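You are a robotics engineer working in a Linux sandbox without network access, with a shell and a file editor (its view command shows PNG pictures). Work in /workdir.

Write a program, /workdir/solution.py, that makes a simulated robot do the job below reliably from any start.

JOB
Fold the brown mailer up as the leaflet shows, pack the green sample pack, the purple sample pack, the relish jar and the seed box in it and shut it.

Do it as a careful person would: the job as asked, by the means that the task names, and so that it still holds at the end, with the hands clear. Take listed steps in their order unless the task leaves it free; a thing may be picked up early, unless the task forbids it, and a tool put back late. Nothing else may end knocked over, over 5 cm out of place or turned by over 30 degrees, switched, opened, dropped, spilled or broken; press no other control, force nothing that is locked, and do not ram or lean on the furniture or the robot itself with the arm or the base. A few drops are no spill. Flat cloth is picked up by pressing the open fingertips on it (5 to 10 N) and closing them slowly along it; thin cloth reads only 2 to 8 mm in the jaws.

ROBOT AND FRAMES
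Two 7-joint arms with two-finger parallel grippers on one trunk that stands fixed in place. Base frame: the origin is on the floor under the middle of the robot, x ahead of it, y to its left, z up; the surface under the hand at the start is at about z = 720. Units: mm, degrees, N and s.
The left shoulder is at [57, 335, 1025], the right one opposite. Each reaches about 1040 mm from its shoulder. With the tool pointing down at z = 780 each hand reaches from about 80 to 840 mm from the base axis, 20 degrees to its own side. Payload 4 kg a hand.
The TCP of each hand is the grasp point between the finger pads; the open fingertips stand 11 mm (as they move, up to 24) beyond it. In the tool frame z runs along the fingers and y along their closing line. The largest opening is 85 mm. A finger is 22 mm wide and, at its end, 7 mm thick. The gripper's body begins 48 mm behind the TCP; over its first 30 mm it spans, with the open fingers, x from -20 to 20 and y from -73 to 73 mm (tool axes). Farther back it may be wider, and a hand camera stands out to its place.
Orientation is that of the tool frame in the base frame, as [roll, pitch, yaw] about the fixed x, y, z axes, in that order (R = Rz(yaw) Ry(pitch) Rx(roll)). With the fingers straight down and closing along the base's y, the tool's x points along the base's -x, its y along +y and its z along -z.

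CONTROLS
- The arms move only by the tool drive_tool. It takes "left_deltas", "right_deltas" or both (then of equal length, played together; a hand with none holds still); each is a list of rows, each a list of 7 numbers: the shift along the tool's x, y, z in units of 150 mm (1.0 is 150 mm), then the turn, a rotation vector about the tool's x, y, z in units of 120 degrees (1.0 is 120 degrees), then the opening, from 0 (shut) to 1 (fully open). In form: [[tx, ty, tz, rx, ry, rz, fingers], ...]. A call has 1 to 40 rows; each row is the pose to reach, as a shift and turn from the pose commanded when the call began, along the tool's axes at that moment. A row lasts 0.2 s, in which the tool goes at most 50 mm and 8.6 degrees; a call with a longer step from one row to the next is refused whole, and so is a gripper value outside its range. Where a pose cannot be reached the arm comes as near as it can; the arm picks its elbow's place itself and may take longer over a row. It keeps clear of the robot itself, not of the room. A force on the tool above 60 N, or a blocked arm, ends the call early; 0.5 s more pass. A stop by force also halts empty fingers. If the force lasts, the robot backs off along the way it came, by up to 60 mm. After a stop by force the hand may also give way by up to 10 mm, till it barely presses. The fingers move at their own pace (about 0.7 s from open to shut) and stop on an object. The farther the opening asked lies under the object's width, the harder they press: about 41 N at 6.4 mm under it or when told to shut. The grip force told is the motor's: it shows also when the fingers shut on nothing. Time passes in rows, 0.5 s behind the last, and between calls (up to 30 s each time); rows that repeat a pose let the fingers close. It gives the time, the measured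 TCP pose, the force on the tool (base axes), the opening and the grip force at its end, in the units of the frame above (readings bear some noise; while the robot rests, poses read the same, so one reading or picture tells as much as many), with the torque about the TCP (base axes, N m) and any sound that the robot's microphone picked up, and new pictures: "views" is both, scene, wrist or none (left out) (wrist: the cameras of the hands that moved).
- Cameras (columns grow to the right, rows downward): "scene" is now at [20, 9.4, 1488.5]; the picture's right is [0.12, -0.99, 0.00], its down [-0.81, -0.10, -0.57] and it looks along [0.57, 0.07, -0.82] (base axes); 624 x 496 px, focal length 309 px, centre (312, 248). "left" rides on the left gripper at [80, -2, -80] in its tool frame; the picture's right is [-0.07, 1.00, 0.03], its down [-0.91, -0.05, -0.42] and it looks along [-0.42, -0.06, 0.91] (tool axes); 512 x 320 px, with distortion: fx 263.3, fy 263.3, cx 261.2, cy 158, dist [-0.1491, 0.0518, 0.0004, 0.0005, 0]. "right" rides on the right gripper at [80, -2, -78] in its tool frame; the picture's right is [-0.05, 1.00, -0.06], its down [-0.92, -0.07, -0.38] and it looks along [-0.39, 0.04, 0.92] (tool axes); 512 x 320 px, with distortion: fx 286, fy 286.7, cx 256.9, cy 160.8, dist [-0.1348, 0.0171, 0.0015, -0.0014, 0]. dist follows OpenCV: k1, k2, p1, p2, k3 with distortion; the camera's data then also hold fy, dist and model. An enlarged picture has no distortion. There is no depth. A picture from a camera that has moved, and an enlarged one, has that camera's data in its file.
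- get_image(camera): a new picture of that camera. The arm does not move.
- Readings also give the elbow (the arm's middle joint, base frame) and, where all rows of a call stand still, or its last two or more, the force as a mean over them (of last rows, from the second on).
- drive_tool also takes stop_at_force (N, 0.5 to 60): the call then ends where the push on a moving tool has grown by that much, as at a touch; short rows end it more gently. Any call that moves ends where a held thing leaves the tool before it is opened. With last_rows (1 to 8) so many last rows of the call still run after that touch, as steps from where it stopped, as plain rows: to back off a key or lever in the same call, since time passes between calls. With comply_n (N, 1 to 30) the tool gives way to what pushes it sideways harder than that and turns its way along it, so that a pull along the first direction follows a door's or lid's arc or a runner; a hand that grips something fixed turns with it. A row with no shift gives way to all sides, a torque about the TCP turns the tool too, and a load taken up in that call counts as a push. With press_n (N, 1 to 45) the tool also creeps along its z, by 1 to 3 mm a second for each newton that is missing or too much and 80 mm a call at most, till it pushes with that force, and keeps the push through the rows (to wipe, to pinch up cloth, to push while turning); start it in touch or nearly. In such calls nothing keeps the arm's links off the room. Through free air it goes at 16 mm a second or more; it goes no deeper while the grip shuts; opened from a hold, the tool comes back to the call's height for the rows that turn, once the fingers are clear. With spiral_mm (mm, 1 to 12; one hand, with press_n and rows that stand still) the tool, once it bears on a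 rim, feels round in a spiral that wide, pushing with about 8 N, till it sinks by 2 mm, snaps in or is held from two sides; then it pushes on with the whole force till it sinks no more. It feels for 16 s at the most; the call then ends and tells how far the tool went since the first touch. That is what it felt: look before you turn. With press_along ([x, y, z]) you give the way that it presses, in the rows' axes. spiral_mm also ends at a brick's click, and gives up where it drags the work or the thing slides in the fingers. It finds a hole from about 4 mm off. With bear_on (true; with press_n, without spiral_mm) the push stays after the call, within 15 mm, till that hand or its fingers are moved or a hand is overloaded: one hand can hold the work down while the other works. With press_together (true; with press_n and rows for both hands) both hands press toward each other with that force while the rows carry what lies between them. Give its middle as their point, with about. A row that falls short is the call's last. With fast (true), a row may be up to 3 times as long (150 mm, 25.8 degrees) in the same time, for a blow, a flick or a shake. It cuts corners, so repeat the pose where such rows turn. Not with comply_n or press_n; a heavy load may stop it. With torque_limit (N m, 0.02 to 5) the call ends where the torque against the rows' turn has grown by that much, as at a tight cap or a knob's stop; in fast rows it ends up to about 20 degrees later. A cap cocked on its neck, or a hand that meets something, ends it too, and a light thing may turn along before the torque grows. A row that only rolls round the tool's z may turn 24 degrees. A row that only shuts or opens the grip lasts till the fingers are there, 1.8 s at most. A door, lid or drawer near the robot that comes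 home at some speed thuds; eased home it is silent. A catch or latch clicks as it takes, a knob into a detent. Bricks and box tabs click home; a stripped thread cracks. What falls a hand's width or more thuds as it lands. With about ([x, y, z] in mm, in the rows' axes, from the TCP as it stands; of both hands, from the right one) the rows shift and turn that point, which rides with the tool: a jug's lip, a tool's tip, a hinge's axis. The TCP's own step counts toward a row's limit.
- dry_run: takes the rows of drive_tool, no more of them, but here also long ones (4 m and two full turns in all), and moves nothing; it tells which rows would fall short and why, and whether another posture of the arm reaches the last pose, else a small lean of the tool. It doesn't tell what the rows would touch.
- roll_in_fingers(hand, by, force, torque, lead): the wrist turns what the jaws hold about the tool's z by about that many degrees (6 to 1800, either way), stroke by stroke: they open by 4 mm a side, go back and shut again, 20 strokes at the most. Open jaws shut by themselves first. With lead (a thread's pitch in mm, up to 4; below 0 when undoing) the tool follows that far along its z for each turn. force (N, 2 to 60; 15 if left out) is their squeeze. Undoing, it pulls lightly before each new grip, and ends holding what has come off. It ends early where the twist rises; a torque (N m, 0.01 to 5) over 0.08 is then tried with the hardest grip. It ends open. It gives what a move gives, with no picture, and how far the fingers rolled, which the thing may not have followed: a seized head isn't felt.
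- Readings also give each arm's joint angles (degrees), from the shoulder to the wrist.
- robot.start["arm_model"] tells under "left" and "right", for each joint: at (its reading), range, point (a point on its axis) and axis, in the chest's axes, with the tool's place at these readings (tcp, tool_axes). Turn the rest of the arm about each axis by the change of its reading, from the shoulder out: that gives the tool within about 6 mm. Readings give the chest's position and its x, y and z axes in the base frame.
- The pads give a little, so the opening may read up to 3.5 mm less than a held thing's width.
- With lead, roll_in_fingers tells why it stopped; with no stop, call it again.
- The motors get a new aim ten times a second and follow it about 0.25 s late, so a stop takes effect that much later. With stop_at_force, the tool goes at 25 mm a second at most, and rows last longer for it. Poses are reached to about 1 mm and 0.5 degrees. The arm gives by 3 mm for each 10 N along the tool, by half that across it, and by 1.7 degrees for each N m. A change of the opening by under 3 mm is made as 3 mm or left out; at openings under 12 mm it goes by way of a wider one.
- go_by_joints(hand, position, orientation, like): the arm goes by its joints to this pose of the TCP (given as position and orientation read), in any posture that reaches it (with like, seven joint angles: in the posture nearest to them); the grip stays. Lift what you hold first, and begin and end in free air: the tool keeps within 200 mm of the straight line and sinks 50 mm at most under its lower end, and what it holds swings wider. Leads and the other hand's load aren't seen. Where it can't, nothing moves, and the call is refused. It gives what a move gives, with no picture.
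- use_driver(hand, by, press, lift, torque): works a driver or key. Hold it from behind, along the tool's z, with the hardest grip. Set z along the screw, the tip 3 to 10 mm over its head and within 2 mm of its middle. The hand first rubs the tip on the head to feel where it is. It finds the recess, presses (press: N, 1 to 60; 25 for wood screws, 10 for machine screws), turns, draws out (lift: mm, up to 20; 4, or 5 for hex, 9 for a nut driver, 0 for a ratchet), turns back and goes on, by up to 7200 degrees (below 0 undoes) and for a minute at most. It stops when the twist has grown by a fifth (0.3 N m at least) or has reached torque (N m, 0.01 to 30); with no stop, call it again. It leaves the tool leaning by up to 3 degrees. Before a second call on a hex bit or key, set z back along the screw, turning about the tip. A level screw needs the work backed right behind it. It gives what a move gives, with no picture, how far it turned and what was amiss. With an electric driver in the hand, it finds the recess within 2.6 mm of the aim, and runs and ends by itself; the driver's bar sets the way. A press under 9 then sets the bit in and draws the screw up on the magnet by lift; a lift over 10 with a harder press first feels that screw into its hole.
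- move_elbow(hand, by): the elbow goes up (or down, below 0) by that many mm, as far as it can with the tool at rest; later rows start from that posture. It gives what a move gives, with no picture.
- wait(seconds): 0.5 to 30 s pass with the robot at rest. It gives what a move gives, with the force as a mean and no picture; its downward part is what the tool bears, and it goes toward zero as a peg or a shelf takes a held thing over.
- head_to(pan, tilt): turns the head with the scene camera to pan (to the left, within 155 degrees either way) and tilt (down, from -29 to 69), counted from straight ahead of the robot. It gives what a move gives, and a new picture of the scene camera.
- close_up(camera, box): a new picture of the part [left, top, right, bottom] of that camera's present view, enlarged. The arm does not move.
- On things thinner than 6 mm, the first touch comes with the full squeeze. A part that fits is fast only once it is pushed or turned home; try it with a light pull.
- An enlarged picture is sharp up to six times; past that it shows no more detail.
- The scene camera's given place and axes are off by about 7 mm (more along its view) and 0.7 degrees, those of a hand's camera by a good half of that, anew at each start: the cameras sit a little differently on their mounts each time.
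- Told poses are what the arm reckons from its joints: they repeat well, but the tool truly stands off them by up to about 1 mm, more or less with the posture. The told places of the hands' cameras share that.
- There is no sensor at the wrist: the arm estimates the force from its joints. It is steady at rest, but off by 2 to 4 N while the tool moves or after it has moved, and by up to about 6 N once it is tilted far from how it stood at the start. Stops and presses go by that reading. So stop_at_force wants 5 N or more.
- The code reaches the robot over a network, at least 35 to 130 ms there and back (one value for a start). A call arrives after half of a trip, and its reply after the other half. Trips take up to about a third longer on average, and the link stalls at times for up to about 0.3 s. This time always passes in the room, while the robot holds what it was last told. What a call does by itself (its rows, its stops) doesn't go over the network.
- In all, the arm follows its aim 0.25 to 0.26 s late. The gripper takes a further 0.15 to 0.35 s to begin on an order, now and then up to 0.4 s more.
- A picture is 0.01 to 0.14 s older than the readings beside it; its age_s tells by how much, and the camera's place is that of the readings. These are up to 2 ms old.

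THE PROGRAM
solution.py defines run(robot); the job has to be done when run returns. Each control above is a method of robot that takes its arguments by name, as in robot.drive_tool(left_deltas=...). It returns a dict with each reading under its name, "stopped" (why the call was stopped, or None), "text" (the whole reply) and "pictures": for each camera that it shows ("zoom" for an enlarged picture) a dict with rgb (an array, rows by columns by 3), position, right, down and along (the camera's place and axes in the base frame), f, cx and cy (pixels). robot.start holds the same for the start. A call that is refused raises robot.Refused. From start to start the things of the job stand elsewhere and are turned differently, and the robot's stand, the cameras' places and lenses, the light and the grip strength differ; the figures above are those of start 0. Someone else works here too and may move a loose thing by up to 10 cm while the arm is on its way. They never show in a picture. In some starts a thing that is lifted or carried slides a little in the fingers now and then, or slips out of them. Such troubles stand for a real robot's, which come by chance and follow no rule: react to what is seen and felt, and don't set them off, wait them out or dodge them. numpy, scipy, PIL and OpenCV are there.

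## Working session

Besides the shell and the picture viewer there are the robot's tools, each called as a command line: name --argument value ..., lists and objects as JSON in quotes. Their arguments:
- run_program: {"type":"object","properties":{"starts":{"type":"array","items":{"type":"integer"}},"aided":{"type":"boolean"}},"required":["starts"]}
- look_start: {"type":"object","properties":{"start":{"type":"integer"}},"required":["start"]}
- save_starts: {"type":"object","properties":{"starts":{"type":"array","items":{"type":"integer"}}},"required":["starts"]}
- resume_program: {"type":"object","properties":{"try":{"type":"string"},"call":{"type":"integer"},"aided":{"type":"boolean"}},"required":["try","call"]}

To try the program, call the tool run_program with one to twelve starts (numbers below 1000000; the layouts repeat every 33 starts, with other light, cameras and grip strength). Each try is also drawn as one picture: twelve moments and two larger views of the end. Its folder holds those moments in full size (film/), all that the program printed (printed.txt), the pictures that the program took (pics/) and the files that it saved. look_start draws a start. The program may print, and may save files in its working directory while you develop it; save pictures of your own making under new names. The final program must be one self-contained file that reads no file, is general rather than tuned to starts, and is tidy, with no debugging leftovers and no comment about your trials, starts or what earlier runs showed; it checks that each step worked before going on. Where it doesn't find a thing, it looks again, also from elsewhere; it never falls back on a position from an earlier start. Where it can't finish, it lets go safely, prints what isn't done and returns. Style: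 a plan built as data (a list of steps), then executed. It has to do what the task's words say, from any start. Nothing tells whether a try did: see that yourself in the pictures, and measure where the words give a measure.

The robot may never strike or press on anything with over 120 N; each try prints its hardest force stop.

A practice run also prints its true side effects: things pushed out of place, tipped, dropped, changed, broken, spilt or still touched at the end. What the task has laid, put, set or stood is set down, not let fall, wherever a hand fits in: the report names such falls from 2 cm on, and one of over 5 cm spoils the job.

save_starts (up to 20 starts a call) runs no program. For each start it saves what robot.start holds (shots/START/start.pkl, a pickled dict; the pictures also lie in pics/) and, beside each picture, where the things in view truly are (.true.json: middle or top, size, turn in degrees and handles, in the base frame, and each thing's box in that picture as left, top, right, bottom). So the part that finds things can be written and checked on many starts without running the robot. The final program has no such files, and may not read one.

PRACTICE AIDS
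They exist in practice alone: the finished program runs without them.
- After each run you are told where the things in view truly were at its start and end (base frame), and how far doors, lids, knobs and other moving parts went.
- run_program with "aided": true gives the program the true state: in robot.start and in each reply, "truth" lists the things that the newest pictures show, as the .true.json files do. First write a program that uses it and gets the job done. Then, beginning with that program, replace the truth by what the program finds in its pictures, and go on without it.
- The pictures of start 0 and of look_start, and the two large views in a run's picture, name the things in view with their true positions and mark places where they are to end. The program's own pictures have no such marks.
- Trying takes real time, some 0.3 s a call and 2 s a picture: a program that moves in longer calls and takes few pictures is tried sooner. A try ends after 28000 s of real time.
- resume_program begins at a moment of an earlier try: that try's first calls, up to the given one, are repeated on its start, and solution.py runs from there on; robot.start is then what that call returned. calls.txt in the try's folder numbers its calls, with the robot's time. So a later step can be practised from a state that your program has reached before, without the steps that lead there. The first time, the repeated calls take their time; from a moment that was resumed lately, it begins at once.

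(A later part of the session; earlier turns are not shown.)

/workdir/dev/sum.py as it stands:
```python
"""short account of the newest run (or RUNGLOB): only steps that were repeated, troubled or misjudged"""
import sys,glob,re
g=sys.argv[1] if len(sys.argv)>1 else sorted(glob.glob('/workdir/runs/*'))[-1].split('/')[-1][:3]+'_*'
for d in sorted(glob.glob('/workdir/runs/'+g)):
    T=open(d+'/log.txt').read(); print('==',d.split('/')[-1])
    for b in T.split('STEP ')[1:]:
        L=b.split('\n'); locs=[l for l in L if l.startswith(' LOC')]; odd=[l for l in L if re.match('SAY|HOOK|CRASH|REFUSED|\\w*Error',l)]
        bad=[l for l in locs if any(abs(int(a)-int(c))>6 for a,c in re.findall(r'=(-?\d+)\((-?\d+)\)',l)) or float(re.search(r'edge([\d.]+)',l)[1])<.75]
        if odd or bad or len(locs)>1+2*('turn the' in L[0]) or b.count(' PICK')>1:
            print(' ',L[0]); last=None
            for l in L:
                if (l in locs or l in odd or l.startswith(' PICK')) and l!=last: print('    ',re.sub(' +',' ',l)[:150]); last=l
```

run_program --starts '[68,3,9,27,26,23,17,134]' --aided true

```text
start 68: the program ran to its end; ended at 891 s after 412 calls; force stops 0; side effects: none; picture: runs/041_start68/film.png
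truly, at the start (base frame, mm): brown mailer middle [462.0, -13.0, 722.0], turned -110.0 degrees; sample pack middle [705.0, -334.0, 738.0], turned -49.0 degrees; brown mailer inside top [466.0, -14.0, 723.0], turned -110.0 degrees; sample pack middle [737.0, 140.0, 738.0], turned -112.0 degrees; relish jar middle [702.0, 282.0, 738.0], turned -94.0 degrees; seed box middle [558.0, -294.0, 729.0], turned 107.0 degrees; brown mailer right back ear middle [501.0, -154.0, 722.0], turned to 0.0 degrees (shut 90.0, open 0.0); brown mailer right lid wing middle [586.0, -172.0, 722.0], turned to 0.0 degrees (shut 90.0, open 0.0); brown mailer right wall top middle [408.0, -163.0, 722.0], turned to 0.0 degrees (shut 90.0, open 0.0); brown mailer right inner wall middle [397.0, -193.0, 722.0], turned to 0.0 degrees (shut 90.0, open 0.0); brown mailer right outer wall middle [419.0, -133.0, 722.0], turned to -0.0 degrees (shut 90.0, open 0.0); brown mailer back wall middle [543.0, -42.0, 722.0], turned to -0.0 degrees (shut 90.0, open 0.0); brown mailer lid middle [621.0, -70.0, 722.0], turned to -0.0 degrees (shut 90.0, open 0.0); brown mailer left inner wall middle [527.0, 167.0, 722.0], turned to 0.0 degrees (shut 90.0, open 0.0); brown mailer left wall top middle [516.0, 137.0, 722.0], turned to 0.0 degrees (shut 90.0, open 0.0); brown mailer right front ear middle [342.0, -97.0, 722.0], turned to -0.0 degrees (shut 90.0, open 0.0)
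truly, at the end (base frame, mm): brown mailer middle [483.0, -53.0, 722.0], turned -92.0 degrees; sample pack middle [505.0, 4.0, 741.0], turned -92.0 degrees; brown mailer inside top [487.0, -54.0, 723.0], turned -92.0 degrees; sample pack middle [501.0, -111.0, 741.0], turned -92.0 degrees; relish jar middle [514.0, -54.0, 741.0], turned -156.0 degrees; seed box middle [463.0, -52.0, 732.0], turned 178.0 degrees; brown mailer right wall top middle [480.0, -149.0, 780.0], turned to 92.7 degrees (shut 90.0, open 0.0); brown mailer right outer wall middle [480.0, -152.0, 751.0], turned to 89.5 degrees (shut 90.0, open 0.0); brown mailer right lid wing middle [481.0, -137.0, 757.0], turned to 99.0 degrees (shut 90.0, open 0.0); brown mailer right inner wall middle [480.0, -145.0, 751.0], turned to 86.6 degrees (shut 90.0, open 0.0); brown mailer right back ear middle [511.0, -150.0, 749.0], turned to 89.5 degrees (shut 90.0, open 0.0); brown mailer lid middle [484.0, -53.0, 778.0], turned to 91.4 degrees (shut 90.0, open 0.0); brown mailer left wall top middle [487.0, 42.0, 780.0], turned to 92.5 degrees (shut 90.0, open 0.0); keeper bar middle [478.0, 562.0, 725.0], turned 12.0 degrees; brown mailer front wall middle [427.0, -51.0, 751.0], turned to 89.3 degrees (shut 90.0, open 0.0); brown mailer tuck flap middle [430.0, -52.0, 750.0], turned to 88.2 degrees (shut 90.0, open 0.0)
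truly, parts that move: brown mailer right back ear turns from 90 (shut) to 0 (open) degrees: 0 at the start, -49.6 to 158.2 on the way, 89.5 at the end; brown mailer right lid wing turns from 90 (shut) to 0 (open) degrees: 0 at the start, 0 to 168.1 on the way, 99 at the end; brown mailer right wall top turns from 90 (shut) to 0 (open) degrees: 0 at the start, 0 to 98.3 on the way, 92.7 at the end; brown mailer right inner wall turns from 90 (shut) to 0 (open) degrees: 0 at the start, 0 to 110.1 on the way, 86.6 at the end; brown mailer right outer wall turns from 90 (shut) to 0 (open) degrees: -0 at the start, -0.1 to 90.9 on the way, 89.5 at the end; brown mailer back wall turns from 90 (shut) to 0 (open) degrees: -0 at the start, -0 to 153.5 on the way, 91 at the end; brown mailer lid turns from 90 (shut) to 0 (open) degrees: -0 at the start, -4.3 to 91.5 on the way, 91.4 at the end; brown mailer left inner wall turns from 90 (shut) to 0 (open) degrees: 0 at the start, 0 to 110 on the way, 86.7 at the end
The mailer is folded, packed and shut.

start 3: the program ran to its end; ended at 941 s after 436 calls; force stops 0; side effects: none; picture: runs/041_start3/film.png
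truly, at the start (base frame, mm): brown mailer middle [596.0, -29.0, 719.0], turned -174.0 degrees; sample pack middle [815.0, 280.0, 733.0], turned 85.0 degrees; brown mailer inside top [596.0, -33.0, 720.0], turned -174.0 degrees; sample pack middle [541.0, 276.0, 733.0], turned -25.0 degrees; relish jar middle [848.0, -78.0, 736.0], turned -27.0 degrees; seed box middle [727.0, -333.0, 726.0], turned 26.0 degrees; brown mailer right lid wing middle [505.0, -209.0, 719.0], turned to 0.0 degrees (shut 90.0, open 0.0); brown mailer right back ear middle [485.0, -124.0, 719.0], turned to 0.0 degrees (shut 90.0, open 0.0); brown mailer lid middle [613.0, -197.0, 719.0], turned to -0.0 degrees (shut 90.0, open 0.0); brown mailer tuck flap middle [621.0, -277.0, 719.0], turned to -0.0 degrees (shut 90.0, open 0.0); brown mailer back wall middle [605.0, -114.0, 719.0], turned to -0.0 degrees (shut 90.0, open 0.0); brown mailer right outer wall middle [469.0, -41.0, 719.0], turned to -0.0 degrees (shut 90.0, open 0.0); brown mailer right wall top middle [437.0, -44.0, 719.0], turned to 0.0 degrees (shut 90.0, open 0.0); brown mailer right inner wall middle [405.0, -48.0, 719.0], turned to 0.0 degrees (shut 90.0, open 0.0); brown mailer right front ear middle [469.0, 43.0, 719.0], turned to -0.0 degrees (shut 90.0, open 0.0); brown mailer left lid wing middle [721.0, -187.0, 719.0], turned to 0.0 degrees (shut 90.0, open 0.0)
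truly, at the end (base frame, mm): brown mailer middle [511.0, -78.0, 719.0], turned -94.0 degrees; sample pack middle [534.0, -22.0, 736.0], turned 86.0 degrees; brown mailer inside top [515.0, -79.0, 720.0], turned -94.0 degrees; sample pack middle [527.0, -137.0, 736.0], turned -94.0 degrees; seed box middle [495.0, -77.0, 729.0], turned 176.0 degrees; spray bottle middle [416.0, 438.0, 852.0], turned -115.0 degrees; brown mailer right wall top middle [505.0, -173.0, 777.0], turned to 92.8 degrees (shut 90.0, open 0.0); brown mailer right front ear middle [474.0, -171.0, 747.0], turned to 89.5 degrees (shut 90.0, open 0.0); brown mailer right outer wall middle [505.0, -177.0, 748.0], turned to 89.5 degrees (shut 90.0, open 0.0); brown mailer right lid wing middle [507.0, -162.0, 754.0], turned to 99.5 degrees (shut 90.0, open 0.0); brown mailer right inner wall middle [506.0, -170.0, 748.0], turned to 86.5 degrees (shut 90.0, open 0.0); brown mailer right back ear middle [537.0, -175.0, 746.0], turned to 89.5 degrees (shut 90.0, open 0.0); brown mailer lid middle [512.0, -78.0, 775.0], turned to 91.5 degrees (shut 90.0, open 0.0); brown mailer front wall middle [455.0, -75.0, 748.0], turned to 89.4 degrees (shut 90.0, open 0.0); brown mailer tuck flap middle [458.0, -75.0, 747.0], turned to 88.0 degrees (shut 90.0, open 0.0)
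truly, parts that move: brown mailer right lid wing turns from 90 (shut) to 0 (open) degrees: 0 at the start, 0 to 168.4 on the way, 99.5 at the end; brown mailer right back ear turns from 90 (shut) to 0 (open) degrees: 0 at the start, -46.3 to 159.6 on the way, 89.5 at the end; brown mailer lid turns from 90 (shut) to 0 (open) degrees: -0 at the start, -4.2 to 91.5 on the way, 91.5 at the end; brown mailer tuck flap turns from 90 (shut) to 0 (open) degrees: -0 at the start, -0 to 103.2 on the way, 88 at the end; brown mailer back wall turns from 90 (shut) to 0 (open) degrees: -0 at the start, -0 to 152.8 on the way, 90.9 at the end; brown mailer right outer wall turns from 90 (shut) to 0 (open) degrees: -0 at the start, -0.1 to 90.9 on the way, 89.5 at the end; brown mailer right wall top turns from 90 (shut) to 0 (open) degrees: 0 at the start, 0 to 98.7 on the way, 92.8 at the end; brown mailer right inner wall turns from 90 (shut) to 0 (open) degrees: 0 at the start, 0 to 109 on the way, 86.5 at the end
The mailer is folded, packed and shut.

start 9: the program ran to its end; ended at 354 s after 169 calls; force stops 0; side effects: none; picture: runs/041_start9/film.png
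truly, at the start (base frame, mm): brown mailer middle [639.0, 253.0, 714.0], turned -156.0 degrees; sample pack middle [844.0, -130.0, 730.0], turned 79.0 degrees; brown mailer inside top [640.0, 250.0, 715.0], turned -156.0 degrees; sample pack middle [550.0, 449.0, 730.0], turned 108.0 degrees; relish jar middle [682.0, 469.0, 730.0], turned -56.0 degrees; seed box middle [592.0, -143.0, 722.0], turned 93.0 degrees; brown mailer front wall middle [604.0, 331.0, 714.0], turned to 0.0 degrees (shut 90.0, open 0.0); brown mailer left front ear middle [714.0, 379.0, 714.0], turned to -0.0 degrees (shut 90.0, open 0.0); brown mailer right front ear middle [495.0, 281.0, 714.0], turned to -0.0 degrees (shut 90.0, open 0.0); brown mailer right lid wing middle [609.0, 54.0, 714.0], turned to 0.0 degrees (shut 90.0, open 0.0); brown mailer right back ear middle [563.0, 128.0, 714.0], turned to 0.0 degrees (shut 90.0, open 0.0); spray bottle middle [375.0, 588.0, 847.0], turned -146.0 degrees; brown mailer right inner wall middle [464.0, 175.0, 714.0], turned to 0.0 degrees (shut 90.0, open 0.0); brown mailer left outer wall middle [755.0, 305.0, 714.0], turned to -0.0 degrees (shut 90.0, open 0.0); brown mailer right wall top middle [493.0, 188.0, 714.0], turned to 0.0 degrees (shut 90.0, open 0.0); brown mailer left wall top middle [785.0, 318.0, 714.0], turned to 0.0 degrees (shut 90.0, open 0.0)
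truly, at the end (base frame, mm): brown mailer middle [514.0, -9.0, 714.0], turned -90.0 degrees; sample pack middle [842.0, -190.0, 730.0], turned 90.0 degrees; brown mailer inside top [518.0, -9.0, 715.0], turned -90.0 degrees; sample pack middle [550.0, 449.0, 730.0], turned 108.0 degrees; relish jar middle [646.0, 483.0, 730.0], turned -146.0 degrees; seed box middle [361.0, 303.0, 722.0], turned 90.0 degrees; spray bottle middle [375.0, 588.0, 847.0], turned -145.0 degrees; brown mailer right lid wing middle [581.0, -117.0, 827.0], turned to 0.3 degrees (shut 90.0, open 0.0); brown mailer left lid wing middle [580.0, 100.0, 827.0], turned to 0.1 degrees (shut 90.0, open 0.0); brown mailer right front ear middle [444.0, -125.0, 742.0], turned to -34.2 degrees (shut 90.0, open 0.0); brown mailer tuck flap middle [573.0, -8.0, 903.0], turned to 33.3 degrees (shut 90.0, open 0.0); brown mailer right inner wall middle [515.0, -200.0, 714.0], turned to 0.0 degrees (shut 90.0, open 0.0); brown mailer left front ear middle [442.0, 106.0, 742.0], turned to -34.2 degrees (shut 90.0, open 0.0); brown mailer left inner wall middle [512.0, 183.0, 714.0], turned to 0.0 degrees (shut 90.0, open 0.0); brown mailer right wall top middle [515.0, -169.0, 714.0], turned to -0.0 degrees (shut 90.0, open 0.0); brown mailer left wall top middle [512.0, 151.0, 714.0], turned to 0.2 degrees (shut 90.0, open 0.0)
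truly, parts that move: brown mailer front wall turns from 90 (shut) to 0 (open) degrees: 0 at the start, 0 to 156.4 on the way, 90 at the end; brown mailer left front ear turns from 90 (shut) to 0 (open) degrees: -0 at the start, -63.6 to 0.1 on the way, -34.2 at the end; brown mailer right front ear turns from 90 (shut) to 0 (open) degrees: -0 at the start, -63.6 to -0 on the way, -34.2 at the end; brown mailer right lid wing turns from 90 (shut) to 0 (open) degrees: 0 at the start, 0 to 0.3 on the way, 0.3 at the end; brown mailer right back ear turns from 90 (shut) to 0 (open) degrees: 0 at the start, -43.7 to 0.1 on the way, -19.2 at the end; brown mailer right inner wall turns from 90 (shut) to 0 (open) degrees: 0 at the start, 0 to 0 on the way, 0 at the end; brown mailer left outer wall turns from 90 (shut) to 0 (open) degrees: -0 at the start, -0.1 to 0.1 on the way, 0 at the end; brown mailer right wall top turns from 90 (shut) to 0 (open) degrees: 0 at the start, 0 to 0 on the way, -0 at the end
Trying to fold the left ears in: stopped in row 15 (left hand): the arm was blocked (upper arm on something outside); the commanded pose is now the measured one
Trying to fold the left ears in: stopped in row 15 (left hand): the arm was blocked (upper arm on something outside); the commanded pose is now the measured one
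Trying to fold the left ears in: stopped in row 14 (left hand): the arm was blocked (upper arm on something outside); the commanded pose is now the measured one
Not done: fold the left ears in; fold the right ears in; raise the left side wall; raise the right side wall; roll the left inner wall in; roll the right inner wall in; pack the green sample pack; pack the purple sample pack; pack the relish jar; pack the seed box; fold the left wing of the lid; fold the right wing of the lid; tuck the flap in and shut the lid.

start 27: the program ran to its end; ended at 777 s after 386 calls; force stops 0; side effects: none; picture: runs/041_start27/film.png
truly, at the start (base frame, mm): brown mailer middle [600.0, -143.0, 727.0], turned 65.0 degrees; sample pack middle [474.0, 261.0, 743.0], turned 117.0 degrees; brown mailer inside top [597.0, -141.0, 729.0], turned 65.0 degrees; sample pack middle [629.0, 258.0, 743.0], turned -108.0 degrees; relish jar middle [685.0, -300.0, 744.0], turned -110.0 degrees; seed box middle [771.0, -264.0, 736.0], turned -179.0 degrees; brown mailer left back ear middle [473.0, -215.0, 727.0], turned to 0.0 degrees (shut 90.0, open 0.0); brown mailer left wall top middle [532.0, -287.0, 727.0], turned to 0.0 degrees (shut 90.0, open 0.0); brown mailer left outer wall middle [546.0, -258.0, 727.0], turned to -0.0 degrees (shut 90.0, open 0.0); brown mailer left inner wall middle [518.0, -316.0, 727.0], turned to 0.0 degrees (shut 90.0, open 0.0); brown mailer left lid wing middle [400.0, -168.0, 727.0], turned to 0.0 degrees (shut 90.0, open 0.0); brown mailer left front ear middle [625.0, -287.0, 727.0], turned to -0.0 degrees (shut 90.0, open 0.0); brown mailer back wall middle [523.0, -106.0, 727.0], turned to -0.0 degrees (shut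 90.0, open 0.0); brown mailer lid middle [447.0, -70.0, 727.0], turned to -0.0 degrees (shut 90.0, open 0.0); brown mailer front wall middle [677.0, -180.0, 727.0], turned to 0.0 degrees (shut 90.0, open 0.0); brown mailer right lid wing middle [493.0, 28.0, 727.0], turned to 0.0 degrees (shut 90.0, open 0.0)
truly, at the end (base frame, mm): brown mailer middle [500.0, -81.0, 727.0], turned -89.0 degrees; sample pack middle [474.0, 261.0, 743.0], turned 117.0 degrees; brown mailer inside top [504.0, -81.0, 729.0], turned -89.0 degrees; sample pack middle [616.0, 261.0, 743.0], turned 180.0 degrees; relish jar middle [734.0, -356.0, 744.0], turned -18.0 degrees; seed box middle [808.0, -331.0, 736.0], turned 177.0 degrees; brown mailer right lid wing middle [555.0, -188.0, 841.0], turned to 13.1 degrees (shut 90.0, open 0.0); brown mailer tuck flap middle [544.0, -81.0, 916.0], turned to 33.6 degrees (shut 90.0, open 0.0); brown mailer right inner wall middle [502.0, -192.0, 793.0], turned to 78.5 degrees (shut 90.0, open 0.0); brown mailer right wall top middle [502.0, -216.0, 777.0], turned to 21.3 degrees (shut 90.0, open 0.0); brown mailer right front ear middle [470.0, -177.0, 755.0], turned to 89.1 degrees (shut 90.0, open 0.0); brown mailer right outer wall middle [502.0, -198.0, 750.0], turned to 51.9 degrees (shut 90.0, open 0.0); brown mailer lid middle [558.0, -80.0, 840.0], turned to 1.1 degrees (shut 90.0, open 0.0); brown mailer right back ear middle [534.0, -176.0, 756.0], turned to 89.1 degrees (shut 90.0, open 0.0); keeper bar middle [453.0, 510.0, 731.0], turned 38.0 degrees; brown mailer front wall middle [443.0, -82.0, 756.0], turned to 89.9 degrees (shut 90.0, open 0.0)
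truly, parts that move: brown mailer left back ear turns from 90 (shut) to 0 (open) degrees: 0 at the start, -31.7 to 156.2 on the way, 89.5 at the end; brown mailer left wall top turns from 90 (shut) to 0 (open) degrees: 0 at the start, 0 to 94 on the way, 92.7 at the end; brown mailer left outer wall turns from 90 (shut) to 0 (open) degrees: -0 at the start, -0.1 to 91 on the way, 89.5 at the end; brown mailer left inner wall turns from 90 (shut) to 0 (open) degrees: 0 at the start, 0 to 109.7 on the way, 86.6 at the end; brown mailer left lid wing turns from 90 (shut) to 0 (open) degrees: 0 at the start, 0 to 9.5 on the way, 0.6 at the end; brown mailer left front ear turns from 90 (shut) to 0 (open) degrees: -0 at the start, -57.7 to 172 on the way, 89.5 at the end; brown mailer back wall turns from 90 (shut) to 0 (open) degrees: -0 at the start, -0 to 149.6 on the way, 88.7 at the end; brown mailer lid turns from 90 (shut) to 0 (open) degrees: -0 at the start, -3.2 to 9.3 on the way, 1.1 at the end
Trying to clear the seed box out of the way: the fingers found no seed box
Trying to roll the right inner wall in: the inner wall does not close on the ears
Trying to roll the right inner wall in: the inner wall does not close on the ears
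Trying to roll the right inner wall in: the inner wall does not close on the ears
Trying to roll the right inner wall in: the inner wall does not close on the ears
Not done: roll the right inner wall in; pack the green sample pack; pack the purple sample pack; pack the relish jar; pack the seed box; fold the left wing of the lid; fold the right wing of the lid; tuck the flap in and shut the lid.

start 26: the program ran to its end; ended at 1040 s after 498 calls; force stops 0; side effects: seed box was let fall 4 cm into its place; picture: runs/041_start26/film.png
truly, at the start (base frame, mm): brown mailer middle [595.0, 157.0, 716.0], turned -161.0 degrees; sample pack middle [871.0, 301.0, 730.0], turned -180.0 degrees; brown mailer inside top [596.0, 153.0, 718.0], turned -161.0 degrees; sample pack middle [884.0, -80.0, 730.0], turned 4.0 degrees; relish jar middle [758.0, 460.0, 731.0], turned 142.0 degrees; seed box middle [732.0, -208.0, 723.0], turned -7.0 degrees; brown mailer front wall middle [567.0, 237.0, 716.0], turned to 0.0 degrees (shut 90.0, open 0.0); brown mailer right front ear middle [454.0, 197.0, 716.0], turned to -0.0 degrees (shut 90.0, open 0.0); brown mailer right lid wing middle [548.0, -40.0, 716.0], turned to 0.0 degrees (shut 90.0, open 0.0); brown mailer right outer wall middle [474.0, 115.0, 716.0], turned to -0.0 degrees (shut 90.0, open 0.0); brown mailer left front ear middle [681.0, 275.0, 716.0], turned to -0.0 degrees (shut 90.0, open 0.0); brown mailer right wall top middle [444.0, 105.0, 716.0], turned to 0.0 degrees (shut 90.0, open 0.0); brown mailer tuck flap middle [676.0, -80.0, 716.0], turned to -0.0 degrees (shut 90.0, open 0.0); brown mailer right inner wall middle [414.0, 94.0, 716.0], turned to 0.0 degrees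 (shut 90.0, open 0.0); brown mailer right back ear middle [509.0, 38.0, 716.0], turned to 0.0 degrees (shut 90.0, open 0.0); brown mailer lid middle [650.0, -4.0, 716.0], turned to -0.0 degrees (shut 90.0, open 0.0)
truly, at the end (base frame, mm): brown mailer middle [507.0, -22.0, 716.0], turned -90.0 degrees; sample pack middle [524.0, 36.0, 733.0], turned -89.0 degrees; brown mailer inside top [511.0, -22.0, 718.0], turned -90.0 degrees; sample pack middle [523.0, -79.0, 733.0], turned 88.0 degrees; relish jar middle [537.0, -21.0, 734.0], turned 81.0 degrees; seed box middle [492.0, -21.0, 737.0], turned 180.0 degrees; brown mailer right wall top middle [507.0, -117.0, 774.0], turned to 92.7 degrees (shut 90.0, open 0.0); brown mailer right front ear middle [475.0, -116.0, 744.0], turned to 89.5 degrees (shut 90.0, open 0.0); brown mailer right outer wall middle [507.0, -120.0, 746.0], turned to 89.5 degrees (shut 90.0, open 0.0); brown mailer right lid wing middle [507.0, -105.0, 751.0], turned to 98.9 degrees (shut 90.0, open 0.0); brown mailer right inner wall middle [507.0, -113.0, 746.0], turned to 86.6 degrees (shut 90.0, open 0.0); brown mailer left wall top middle [508.0, 74.0, 774.0], turned to 92.5 degrees (shut 90.0, open 0.0); brown mailer right back ear middle [538.0, -117.0, 744.0], turned to 89.5 degrees (shut 90.0, open 0.0); brown mailer left front ear middle [476.0, 74.0, 744.0], turned to 89.5 degrees (shut 90.0, open 0.0); brown mailer left outer wall middle [508.0, 77.0, 746.0], turned to 89.5 degrees (shut 90.0, open 0.0); brown mailer left inner wall middle [508.0, 70.0, 746.0], turned to 86.8 degrees (shut 90.0, open 0.0)
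truly, parts that move: brown mailer front wall turns from 90 (shut) to 0 (open) degrees: 0 at the start, 0 to 156 on the way, 89.2 at the end; brown mailer right front ear turns from 90 (shut) to 0 (open) degrees: -0 at the start, -62.5 to 172 on the way, 89.5 at the end; brown mailer right lid wing turns from 90 (shut) to 0 (open) degrees: 0 at the start, 0 to 168.1 on the way, 98.9 at the end; brown mailer right outer wall turns from 90 (shut) to 0 (open) degrees: -0 at the start, -0.1 to 91 on the way, 89.5 at the end; brown mailer left front ear turns from 90 (shut) to 0 (open) degrees: -0 at the start, -62.5 to 172 on the way, 89.5 at the end; brown mailer right wall top turns from 90 (shut) to 0 (open) degrees: 0 at the start, 0 to 98.7 on the way, 92.7 at the end; brown mailer tuck flap turns from 90 (shut) to 0 (open) degrees: -0 at the start, -0 to 119.8 on the way, 88.4 at the end; brown mailer right inner wall turns from 90 (shut) to 0 (open) degrees: 0 at the start, 0 to 109.7 on the way, 86.6 at the end
Trying to pack the seed box: a finger met something on its way to the seed box
The mailer is folded, packed and shut.

start 23: the program ran to its end; ended at 961 s after 471 calls; force stops 0; side effects: none; picture: runs/041_start23/film.png
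truly, at the start (base frame, mm): brown mailer middle [529.0, -53.0, 729.0], turned 5.0 degrees; sample pack middle [779.0, -281.0, 745.0], turned 176.0 degrees; brown mailer inside top [529.0, -49.0, 731.0], turned 5.0 degrees; sample pack middle [913.0, 322.0, 745.0], turned 158.0 degrees; relish jar middle [752.0, 236.0, 745.0], turned 130.0 degrees; seed box middle [888.0, -261.0, 736.0], turned 169.0 degrees; keeper bar middle [486.0, 582.0, 733.0], turned 1.0 degrees; brown mailer front wall middle [536.0, -138.0, 729.0], turned to 0.0 degrees (shut 90.0, open 0.0); brown mailer left front ear middle [417.0, -146.0, 729.0], turned to -0.0 degrees (shut 90.0, open 0.0); keeper bar middle [597.0, 563.0, 733.0], turned 4.0 degrees; rod rest middle [533.0, 840.0, 736.0], turned -86.0 degrees; brown mailer right front ear middle [655.0, -127.0, 729.0], turned to -0.0 degrees (shut 90.0, open 0.0); brown mailer left outer wall middle [402.0, -63.0, 729.0], turned to -0.0 degrees (shut 90.0, open 0.0); brown mailer left wall top middle [370.0, -66.0, 729.0], turned to 0.0 degrees (shut 90.0, open 0.0); brown mailer left inner wall middle [338.0, -68.0, 729.0], turned to 0.0 degrees (shut 90.0, open 0.0); brown mailer right outer wall middle [656.0, -42.0, 729.0], turned to -0.0 degrees (shut 90.0, open 0.0)
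truly, at the end (base frame, mm): brown mailer middle [506.0, -43.0, 729.0], turned -91.0 degrees; relish jar middle [535.0, -44.0, 748.0], turned 98.0 degrees; brown mailer right wall top middle [504.0, -138.0, 787.0], turned to 92.7 degrees (shut 90.0, open 0.0); brown mailer right outer wall middle [504.0, -141.0, 758.0], turned to 89.5 degrees (shut 90.0, open 0.0); brown mailer right lid wing middle [505.0, -127.0, 764.0], turned to 98.5 degrees (shut 90.0, open 0.0); brown mailer right inner wall middle [504.0, -134.0, 758.0], turned to 86.5 degrees (shut 90.0, open 0.0); brown mailer left wall top middle [508.0, 52.0, 787.0], turned to 92.8 degrees (shut 90.0, open 0.0); brown mailer lid middle [506.0, -43.0, 785.0], turned to 91.4 degrees (shut 90.0, open 0.0); brown mailer front wall middle [449.0, -42.0, 758.0], turned to 89.3 degrees (shut 90.0, open 0.0); brown mailer left outer wall middle [508.0, 56.0, 758.0], turned to 89.5 degrees (shut 90.0, open 0.0); brown mailer tuck flap middle [452.0, -42.0, 757.0], turned to 88.2 degrees (shut 90.0, open 0.0); keeper bar middle [486.0, 582.0, 733.0], turned 1.0 degrees; brown mailer left inner wall middle [508.0, 49.0, 758.0], turned to 86.5 degrees (shut 90.0, open 0.0); brown mailer left lid wing middle [508.0, 41.0, 764.0], turned to 98.8 degrees (shut 90.0, open 0.0)
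truly, parts that move: brown mailer front wall turns from 90 (shut) to 0 (open) degrees: 0 at the start, 0 to 157.2 on the way, 89.3 at the end; brown mailer left front ear turns from 90 (shut) to 0 (open) degrees: -0 at the start, -66.3 to 171.5 on the way, 89.5 at the end; brown mailer right front ear turns from 90 (shut) to 0 (open) degrees: -0 at the start, -66.3 to 172 on the way, 89.5 at the end; brown mailer left outer wall turns from 90 (shut) to 0 (open) degrees: -0 at the start, -0.1 to 91 on the way, 89.5 at the end; brown mailer left wall top turns from 90 (shut) to 0 (open) degrees: 0 at the start, 0 to 94 on the way, 92.8 at the end; brown mailer left inner wall turns from 90 (shut) to 0 (open) degrees: 0 at the start, 0 to 105.5 on the way, 86.5 at the end; brown mailer right outer wall turns from 90 (shut) to 0 (open) degrees: -0 at the start, -0.1 to 91 on the way, 89.5 at the end; brown mailer tuck flap turns from 90 (shut) to 0 (open) degrees: -0 at the start, -0 to 103.9 on the way, 88.2 at the end
Trying to clear the purple sample pack out of the way: the fingers found no purple sample pack
Trying to pack the purple sample pack: the fingers found no purple sample pack
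Trying to pack the purple sample pack: the fingers found no purple sample pack
Trying to pack the purple sample pack: the fingers found no purple sample pack
Trying to pack the purple sample pack: the fingers found no purple sample pack
The mailer is folded, packed and shut.

start 17: the program ran to its end; ended at 892 s after 438 calls; force stops 0; side effects: none; picture: runs/041_start17/film.png
truly, at the start (base frame, mm): brown mailer middle [569.0, 32.0, 724.0], turned -41.0 degrees; sample pack middle [523.0, 326.0, 739.0], turned -159.0 degrees; brown mailer inside top [572.0, 35.0, 726.0], turned -41.0 degrees; sample pack middle [810.0, -97.0, 739.0], turned 17.0 degrees; relish jar middle [687.0, 378.0, 739.0], turned 177.0 degrees; seed box middle [742.0, -164.0, 732.0], turned -17.0 degrees; brown mailer right front ear middle [603.0, -110.0, 724.0], turned to -0.0 degrees (shut 90.0, open 0.0); brown mailer left lid wing middle [601.0, 231.0, 724.0], turned to 0.0 degrees (shut 90.0, open 0.0); brown mailer front wall middle [513.0, -32.0, 724.0], turned to 0.0 degrees (shut 90.0, open 0.0); brown mailer left back ear middle [535.0, 174.0, 724.0], turned to 0.0 degrees (shut 90.0, open 0.0); brown mailer right outer wall middle [665.0, -52.0, 724.0], turned to -0.0 degrees (shut 90.0, open 0.0); brown mailer right wall top middle [689.0, -74.0, 724.0], turned to 0.0 degrees (shut 90.0, open 0.0); brown mailer left inner wall middle [425.0, 159.0, 724.0], turned to 0.0 degrees (shut 90.0, open 0.0); brown mailer right inner wall middle [713.0, -95.0, 724.0], turned to 0.0 degrees (shut 90.0, open 0.0); brown mailer left wall top middle [449.0, 138.0, 724.0], turned to 0.0 degrees (shut 90.0, open 0.0); brown mailer left outer wall middle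 [473.0, 116.0, 724.0], turned to -0.0 degrees (shut 90.0, open 0.0)
truly, at the end (base frame, mm): brown mailer middle [510.0, -23.0, 724.0], turned -92.0 degrees; sample pack middle [532.0, 35.0, 742.0], turned 88.0 degrees; brown mailer inside top [514.0, -23.0, 726.0], turned -92.0 degrees; sample pack middle [527.0, -83.0, 742.0], turned 90.0 degrees; relish jar middle [539.0, -23.0, 742.0], turned 115.0 degrees; seed box middle [491.0, -21.0, 735.0], turned -2.0 degrees; brown mailer right wall top middle [507.0, -118.0, 782.0], turned to 92.8 degrees (shut 90.0, open 0.0); brown mailer right front ear middle [475.0, -117.0, 752.0], turned to 89.5 degrees (shut 90.0, open 0.0); brown mailer right outer wall middle [507.0, -121.0, 753.0], turned to 89.5 degrees (shut 90.0, open 0.0); brown mailer right lid wing middle [508.0, -107.0, 759.0], turned to 96.9 degrees (shut 90.0, open 0.0); brown mailer right inner wall middle [507.0, -114.0, 753.0], turned to 86.5 degrees (shut 90.0, open 0.0); brown mailer left wall top middle [513.0, 72.0, 782.0], turned to 92.5 degrees (shut 90.0, open 0.0); brown mailer right back ear middle [538.0, -119.0, 751.0], turned to 89.5 degrees (shut 90.0, open 0.0); brown mailer left front ear middle [481.0, 73.0, 752.0], turned to 89.5 degrees (shut 90.0, open 0.0); brown mailer left outer wall middle [513.0, 76.0, 753.0], turned to 89.5 degrees (shut 90.0, open 0.0); brown mailer left lid wing middle [513.0, 63.0, 759.0], turned to 94.4 degrees (shut 90.0, open 0.0)
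truly, parts that move: brown mailer right front ear turns from 90 (shut) to 0 (open) degrees: -0 at the start, -67.4 to 172 on the way, 89.5 at the end; brown mailer left lid wing turns from 90 (shut) to 0 (open) degrees: 0 at the start, 0 to 166 on the way, 94.4 at the end; brown mailer front wall turns from 90 (shut) to 0 (open) degrees: 0 at the start, 0 to 157.8 on the way, 89.4 at the end; brown mailer left back ear turns from 90 (shut) to 0 (open) degrees: 0 at the start, -45.9 to 156.4 on the way, 89.5 at the end; brown mailer right outer wall turns from 90 (shut) to 0 (open) degrees: -0 at the start, -0.1 to 90.8 on the way, 89.5 at the end; brown mailer right wall top turns from 90 (shut) to 0 (open) degrees: 0 at the start, 0 to 98.4 on the way, 92.8 at the end; brown mailer left inner wall turns from 90 (shut) to 0 (open) degrees: 0 at the start, 0 to 109.4 on the way, 86.7 at the end; brown mailer right inner wall turns from 90 (shut) to 0 (open) degrees: 0 at the start, 0 to 110.3 on the way, 86.5 at the end
Trying to clear the purple sample pack out of the way: stopped in row 1 (left hand): the held thing left the tool; the commanded pose is now the measured one
Trying to pack the seed box: a finger met something on its way to the seed box
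The mailer is folded, packed and shut.

start 134: the program ran to its end; ended at 921 s after 447 calls; force stops 0; side effects: none; picture: runs/041_start134/film.png
truly, at the start (base frame, mm): brown mailer middle [462.0, -13.0, 722.0], turned -110.0 degrees; sample pack middle [705.0, -334.0, 738.0], turned -49.0 degrees; brown mailer inside top [466.0, -14.0, 723.0], turned -110.0 degrees; sample pack middle [737.0, 140.0, 738.0], turned -112.0 degrees; relish jar middle [702.0, 282.0, 738.0], turned -94.0 degrees; seed box middle [558.0, -294.0, 729.0], turned 107.0 degrees; brown mailer right lid wing middle [586.0, -172.0, 722.0], turned to 0.0 degrees (shut 90.0, open 0.0); brown mailer right back ear middle [501.0, -154.0, 722.0], turned to 0.0 degrees (shut 90.0, open 0.0); brown mailer left wall top middle [516.0, 137.0, 722.0], turned to 0.0 degrees (shut 90.0, open 0.0); brown mailer left inner wall middle [527.0, 167.0, 722.0], turned to 0.0 degrees (shut 90.0, open 0.0); brown mailer left outer wall middle [505.0, 107.0, 722.0], turned to -0.0 degrees (shut 90.0, open 0.0); brown mailer left back ear middle [582.0, 71.0, 722.0], turned to 0.0 degrees (shut 90.0, open 0.0); brown mailer left front ear middle [423.0, 128.0, 722.0], turned to -0.0 degrees (shut 90.0, open 0.0); brown mailer right inner wall middle [397.0, -193.0, 722.0], turned to 0.0 degrees (shut 90.0, open 0.0); brown mailer right wall top middle [408.0, -163.0, 722.0], turned to 0.0 degrees (shut 90.0, open 0.0); brown mailer right outer wall middle [419.0, -133.0, 722.0], turned to -0.0 degrees (shut 90.0, open 0.0)
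truly, at the end (base frame, mm): brown mailer middle [512.0, -82.0, 722.0], turned -92.0 degrees; brown mailer inside top [516.0, -82.0, 723.0], turned -92.0 degrees; sample pack middle [529.0, -141.0, 741.0], turned -93.0 degrees; relish jar middle [543.0, -84.0, 741.0], turned -158.0 degrees; brown mailer right wall top middle [508.0, -177.0, 780.0], turned to 93.8 degrees (shut 90.0, open 0.0); brown mailer right outer wall middle [508.0, -181.0, 751.0], turned to 89.5 degrees (shut 90.0, open 0.0); brown mailer right lid wing middle [509.0, -166.0, 757.0], turned to 98.9 degrees (shut 90.0, open 0.0); brown mailer right inner wall middle [508.0, -174.0, 751.0], turned to 85.4 degrees (shut 90.0, open 0.0); brown mailer right back ear middle [539.0, -179.0, 749.0], turned to 89.5 degrees (shut 90.0, open 0.0); brown mailer lid middle [512.0, -82.0, 778.0], turned to 91.2 degrees (shut 90.0, open 0.0); brown mailer front wall middle [455.0, -80.0, 751.0], turned to 89.2 degrees (shut 90.0, open 0.0); brown mailer tuck flap middle [458.0, -80.0, 750.0], turned to 88.3 degrees (shut 90.0, open 0.0); keeper bar middle [478.0, 562.0, 725.0], turned 12.0 degrees
truly, parts that move: brown mailer right lid wing turns from 90 (shut) to 0 (open) degrees: 0 at the start, 0 to 167.2 on the way, 98.9 at the end; brown mailer right back ear turns from 90 (shut) to 0 (open) degrees: 0 at the start, -45.8 to 158.2 on the way, 89.5 at the end; brown mailer left wall top turns from 90 (shut) to 0 (open) degrees: 0 at the start, 0 to 95 on the way, 92.6 at the end; brown mailer left inner wall turns from 90 (shut) to 0 (open) degrees: 0 at the start, 0 to 103.2 on the way, 86.7 at the end; brown mailer left outer wall turns from 90 (shut) to 0 (open) degrees: -0 at the start, -0.1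 to 91.1 on the way, 89.5 at the end; brown mailer left back ear turns from 90 (shut) to 0 (open) degrees: 0 at the start, -45.8 to 159.3 on the way, 89.5 at the end; brown mailer left front ear turns from 90 (shut) to 0 (open) degrees: -0 at the start, -62.1 to 170 on the way, 89.5 at the end; brown mailer right inner wall turns from 90 (shut) to 0 (open) degrees: 0 at the start, 0 to 111.8 on the way, 85.4 at the end
Trying to clear the seed box out of the way: the fingers found no seed box
After trying to roll the left inner wall in: the mailer's shape is not the expected one
Trying to roll the left inner wall in: the front wall is not in the fingers
The mailer is folded, packed and shut.
```

```bash
cd /workdir; python3 dev/sum.py | cut -c1-130 | grep -v -E 'Not done|SAY The mailer|tuck the flap' | head -90
```

```text
== 041_start134
  5 #49 [76] clear the seed box out of the way
      PICK seed right 0 0 0 False
     SAY Trying to clear the seed box out of the way: the fingers found no seed box
      PICK seed right 0 0 0 False
  12 #143 [268] fold the left ears in
     REFUSED left go_by_joints was refused: it found no way there; nothing moved
      LOC [0.1 1.3 0.4] edge0.96 LbE=102(94) LfE=92(92) bW=75(75) fW=89(90)
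  13 #162 [330] fold the right ears in
     REFUSED right go_by_joints was refused: it found no way there; nothing moved
      LOC [ 0.7 0.5 -0.3] edge0.91 RbE=105(94) RfE=95(93) bW=68(67) fW=89(90)
  16 #217 [459] roll the left inner wall in
     SAY After trying to roll the left inner wall in: the mailer's shape is not the expected one
     SAY Trying to roll the left inner wall in: the front wall is not in the fingers
      LOC [ 0.1 1.7 -0.2] edge0.82 LoW=91(90)
  23 #385 [769] fold the right wing of the lid
      LOC [-0.1 1.7 -0.2] edge0.94 RlidWg=109(99)
      LOC [ 0.3 0.9 -0.3] edge0.98 lid=92(91) tuck=116(88)
      LOC [ 0.2 1.1 -0.3] edge0.97 lid=95(91) tuck=117(88)
      LOC [-0.1 1.1 -0.2] edge0.97 lid=94(91) tuck=116(88)
      LOC [ 0. 1.2 -0.2] edge0.96 lid=95(91) tuck=116(88)
== 041_start17
  3 #34 [64] clear the purple sample pack out of the way
      PICK purp left 270 -50 0 False
     SAY Trying to clear the purple sample pack out of the way: stopped in row 1 (left hand): the held thing left the tool; the co
      PICK purp left 270 -50 0 False
  12 #148 [293] fold the left ears in
      LOC [0.9 0.4 0.2] edge0.94 LbE=103(93) LfE=94(93) bW=76(76) fW=89(90)
  13 #166 [340] fold the right ears in
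     REFUSED right go_by_joints was refused: it found no way there; nothing moved
      LOC [ 0.9 0.4 -0. ] edge0.90 RbE=102(92) RfE=97(92) bW=75(75) fW=89(90)
  21 #338 [673] pack the seed box
      PICK seed right 0 0 0 True
      LOC [ 1.4 0.6 -0.3] edge1.00
      PICK seed left 180 0 0 True
     SAY Trying to pack the seed box: a finger met something on its way to the seed box
      LOC [ 1.4 0.6 -0.3] edge1.00
  22 #364 [713] fold the left wing of the lid
      LOC [ 0.6 0.7 -0.2] edge0.99 LlidWg=106(98)
  23 #378 [745] fold the right wing of the lid
      LOC [0.6 0.1 0.2] edge0.99 RlidWg=105(97)
      LOC [ 0.2 0.8 -0.5] edge0.98 lid=94(91) tuck=117(88)
      LOC [ 0.2 0.8 -0.5] edge0.98 lid=95(91) tuck=117(88)
      LOC [0.4 0.7 0.4] edge0.98 lid=82(92) tuck=116(88)
      LOC [0.4 0.6 0.4] edge0.98 lid=93(92) tuck=116(88)
== 041_start23
  3 #34 [66] clear the purple sample pack out of the way
      PICK purp left 180 -40 0 False
     SAY Trying to clear the purple sample pack out of the way: the fingers found no purple sample pack
  12 #130 [274] fold the left ears in
      LOC [ 0.8 0.1 -0.3] edge0.95 LbE=101(94) LfE=93(93) bW=75(74) fW=90(90)
  13 #148 [334] fold the right ears in
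      LOC [ 1.2 -0.5 -0.4] edge0.92 RbE=105(93) RfE=96(93) bW=75(74) fW=89(89)
  19 #294 [631] pack the purple sample pack
      PICK purp left 180 -40 0 False
     SAY Trying to pack the purple sample pack: the fingers found no purple sample pack
      LOC [ 0.6 -0.8 0.4] edge0.99
      PICK purp left 180 -40 0 False
     SAY Trying to pack the purple sample pack: the fingers found no purple sample pack
      LOC [ 0.6 -0.8 0.4] edge0.99
      PICK purp left 180 -40 0 False
     SAY Trying to pack the purple sample pack: the fingers found no purple sample pack
      LOC [ 0.6 -0.8 0.4] edge1.00
      PICK purp left 180 -40 0 False
     SAY Trying to pack the purple sample pack: the fingers found no purple sample pack
      LOC [ 0.6 -0.8 0.4] edge0.99
      PICK purp left 180 -40 0 False
      PICK purp left 90 18 0 True
      LOC [ 0.6 -0.3 0.3] edge0.99
  22 #416 [824] fold the left wing of the lid
      LOC [ 0.6 -0.6 -0.4] edge0.99 LlidWg=109(100)
  23 #430 [857] fold the right wing of the lid
      LOC [ 1.1 -0.3 0.4] edge0.95 RlidWg=108(99)
      LOC [ 0.5 -0.3 0.1] edge0.97 lid=94(91) tuck=116(88)
      LOC [ 0.3 -0.3 0.2] edge0.97 lid=95(91) tuck=117(88)
== 041_start26
  12 #129 [282] fold the left ears in
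      LOC [0.9 0. 0. ] edge0.91 LbE=101(92) LfE=93(93) bW=75(75) fW=90(90)
  13 #147 [328] fold the right ears in
      LOC [1.1 0.6 0.2] edge0.92 RbE=102(93) RfE=94(93) bW=75(75) fW=90(90)
  17 #239 [517] roll the right inner wall in
      LOC [ 0.9 -0. 0.3] edge0.95 RoW=91(90)
      LOC [ 1. -0.5 0.3] edge0.94 RoW=91(90)
  21 #337 [689] pack the seed box
      PICK seed left 180 0 0 True
      LOC [0.6 0.5 0.2] edge0.96
      PICK seed left 180 0 0 True
     SAY Trying to pack the seed box: a finger met something on its way to the seed box
      LOC [0.8 0.5 0.1] edge0.79
      PICK seed left 180 0 0 True
```

```bash
cd /workdir && cat > s.sh <<'E'
#!/bin/bash
# ./s.sh RUN STEP [grep] [from,to] [width]: compact log of one step
awk "/^STEP $2 /,/^STEP $(($2+1)) /" /workdir/runs/$1/log.txt | grep -E "${3:-.}" | sed -E 's/ +/ /g; s/ \[[0-9]+\]//; s/stopped in.*left the.*/LOST/; s/([a-z]{4})[a-z_]*:([0-9]+)/\1\2/; s/ o0.0\/[0-9]+//g; s/\.[0-9]?([] ])/\1/g; s/ (sam|rel|see)\[[^ ]*/&/g' | sed -n "${4:-1,60}p" | cut -c1-${5:-140}
E
chmod +x s.sh; ./s.sh 041_start27 17 '=|heard' 1,18; echo; ./s.sh 041_start134 16 '=|heard|SAY' 1,22; echo; ./s.sh 041_start9 12 . 4,8 200
```

```text
 #247 fron877 l[-42 -62 25] F[-1 1 -1] o25.9/0 bW=88
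 #248 fron878 l[-42 -57 25] F[-1 0 -1] o3.2/17 M=489,-69,728y-89t0
 #249 fron881 l[-41 -56 25] F[-5 -3 16] o2.9/17 M=490,-69,728y-89t0
 #251 seat1035 r[112 44 122] F[-1 4 0] M=490,-70,729y-89t2 RlidWg=13 fW=91
 #252 seat1036 r[195 85 122] F[-2 2 0] M=490,-70,728y-89t1 RlidWg=1 bW=91
 #253 crea1041 r[234 -8 44] F[-1 1 1] M=490,-70,728y-89t0
 #254 crea1042 r[102 -7 68] F[0 2 0] M=492,-69,728y-89t0 RWt=3 RiW=20 fW=90 RoW=87
 #255 crea1043 r[97 -5 61 ] F[12 0 21] M=493,-67,727y-88t0 RWt=27 RiW=31 RoW=91 RfE=111 RbE=112
 #257 crea1045 r[170 -7 85] F[-1 2 0] M=492,-68,728y-89t0 RiW=25 RWt=12 RoW=50 RlidWg=3
 #258 seat1034 r[111 125 121] F[0 2 0] bW=88 RiW=24 RbE=93
 #259 seat1035 r[112 45 122 ] F[-1 4 0] M=491,-69,730y-89t2 RlidWg=17 fW=91
 #260 seat1036 r[195 85 121] F[-2 2 0] M=491,-69,728y-89t1 RlidWg=5 bW=91
 #261 lead1061 r[152 -7 88] F[0 3 -2] o56.3/0 M=492,-68,729y-89t2 RiW=23 RWt=11 RlidWg=6 RoW=54
 #262 lead1061 r[77 -8 51 ] F[0 -1 2] o57.0/1 M=492,-69,727y-89t0 RWt=28 RiW=68 RoW=91 RfE=94 fW=90
 #263 lead1061 r[88 -7 25] F[-2 2 2] o38.1/1 M=492,-69,728y-89t0 RiW=112 RWt=41 RoW=88 RfE=90 RbE=90
 #264 lead1061 r[92 -8 26] F[-3 0 -1] o31.7/2 M=492,-70,728y-89t0 RiW=122 RWt=38 RoW=90
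 #265 lead1061 r[95 -8 27] F[-4 1 0] o25.0/5 M=492,-72,728y-89t0 RiW=129 RWt=37 RoW=91
 #266 lead1061 r[97 -8 29] F[-5 1 0] o22.1/14 RWt=42 RiW=128

 #221 roll1098 r[42 -56 26 ] F[3 -3 20] o3.1/20 fW=88
 #223 seat1035 l[-113 44 122] F[-1 3 2] M=486,-50,726y-89t4 LlidWg=10 fW=92
 #224 seat1036 l[-194 85 122] F[-1 1 0] M=487,-50,722y-89t0 fW=88 LlidWg=2 bW=90 lid=1
 #226 crea1042 l[-103 -7 68] F[-2 1 2] fW=87 LoW=88
 #227 crea1043 l[-92 -8 62] F[-9 -3 23] LWt=81 LiW=27 LoW=91 LfE=111 LbE=111
 #228 crea1044 LiW=26
 #229 crea1045 l[-170 -8 85] F[0 0 0] LWt=44 LoW=51 LfE=92
 #231 seat1035 l[-114 48 124] F[-1 10 2] M=484,-48,728y-88t6 LlidWg=1 fW=92 LbE=94
 #232 seat1036 l[-195 84 122] F[0 1 0] M=485,-49,722y-88t0 fW=87 RoW=40
 #233 lead1061 l[-151 -8 89] F[0 2 1] o55.2/0 M=486,-49,722y-88t0
 #234 lead1061 l[-77 -7 49 ] F[-1 0 -1] o52.9/1 LWt=56 LiW=38 LoW=90
 #235 lead1061 l[-88 -8 26 ] F[0 1 4] o38.1/1 LiW=56 LWt=95 LoW=91
 #236 lead1061 l[-95 -8 27] F[-2 1 2] o25.5/1 M=487,-49,722y-88t0 LWt=77 LiW=91 LfE=93 LbE=93
 #237 lead1061 l[-96 -8 28] F[2 0 1] o25.5/6 LWt=78 LiW=90 LoW=90 LfE=91 LbE=91
 #238 lead1061 l[-99 -8 29] F[-1 0 0] o17.9/1 M=487,-50,722y-89t0 LWt=76 LiW=103 LfE=90 LbE=90 LOST
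 #239 lead1061 l[-99 -8 29] F[-2 0 0] o17.9/1 M=487,-49,722y-89t0
 #240 lead1061 l[-94 -8 30] F[-1 1 0] o17.1/0 LWt=77 LiW=102
 #241 pres1075 l[-95 -7 29] F[-3 1 0] o9.5/17 M=487,-50,722y-89t0 LWt=78 LiW=103
 #242 pres1078 l[-94 -7 29] F[-7 -4 21] o9.5/16 LWt=79 LiW=101
 #243 pres1079 l[-94 -7 29] F[-2 2 1] o29.7/0 M=487,-49,722y-89t0 LWt=80 LiW=100 heard: click, click
 #246 pres1086 l[-92 -8 61] F[-5 -5 34] LWt=94 LiW=86 LoW=91
 #247 pres1087 l[-95 -8 70] F[-1 1 -2] LWt=93 LoW=90

 #133 fron881 r[41 -55 25] F[2 -6 21] o3.2/18 
 #134 fold1002 l[-182 98 49 ] F[-4 2 -4] M=509,-10,714y-90t0 stopped in row 15 (left hand): the arm was blocked (upper arm on something outside); the c
SAY Trying to fold the left ears in: stopped in row 15 (left hand): the arm was blocked (upper arm on something outside); the commanded pose is now the measured one
 #135 let_go:1474 l[-231 91 98] F[-4 2 -3] M=509,-9,714y-90t0
 #136 let_go:1475 l[-232 91 239] F[-4 1 -3] 
```

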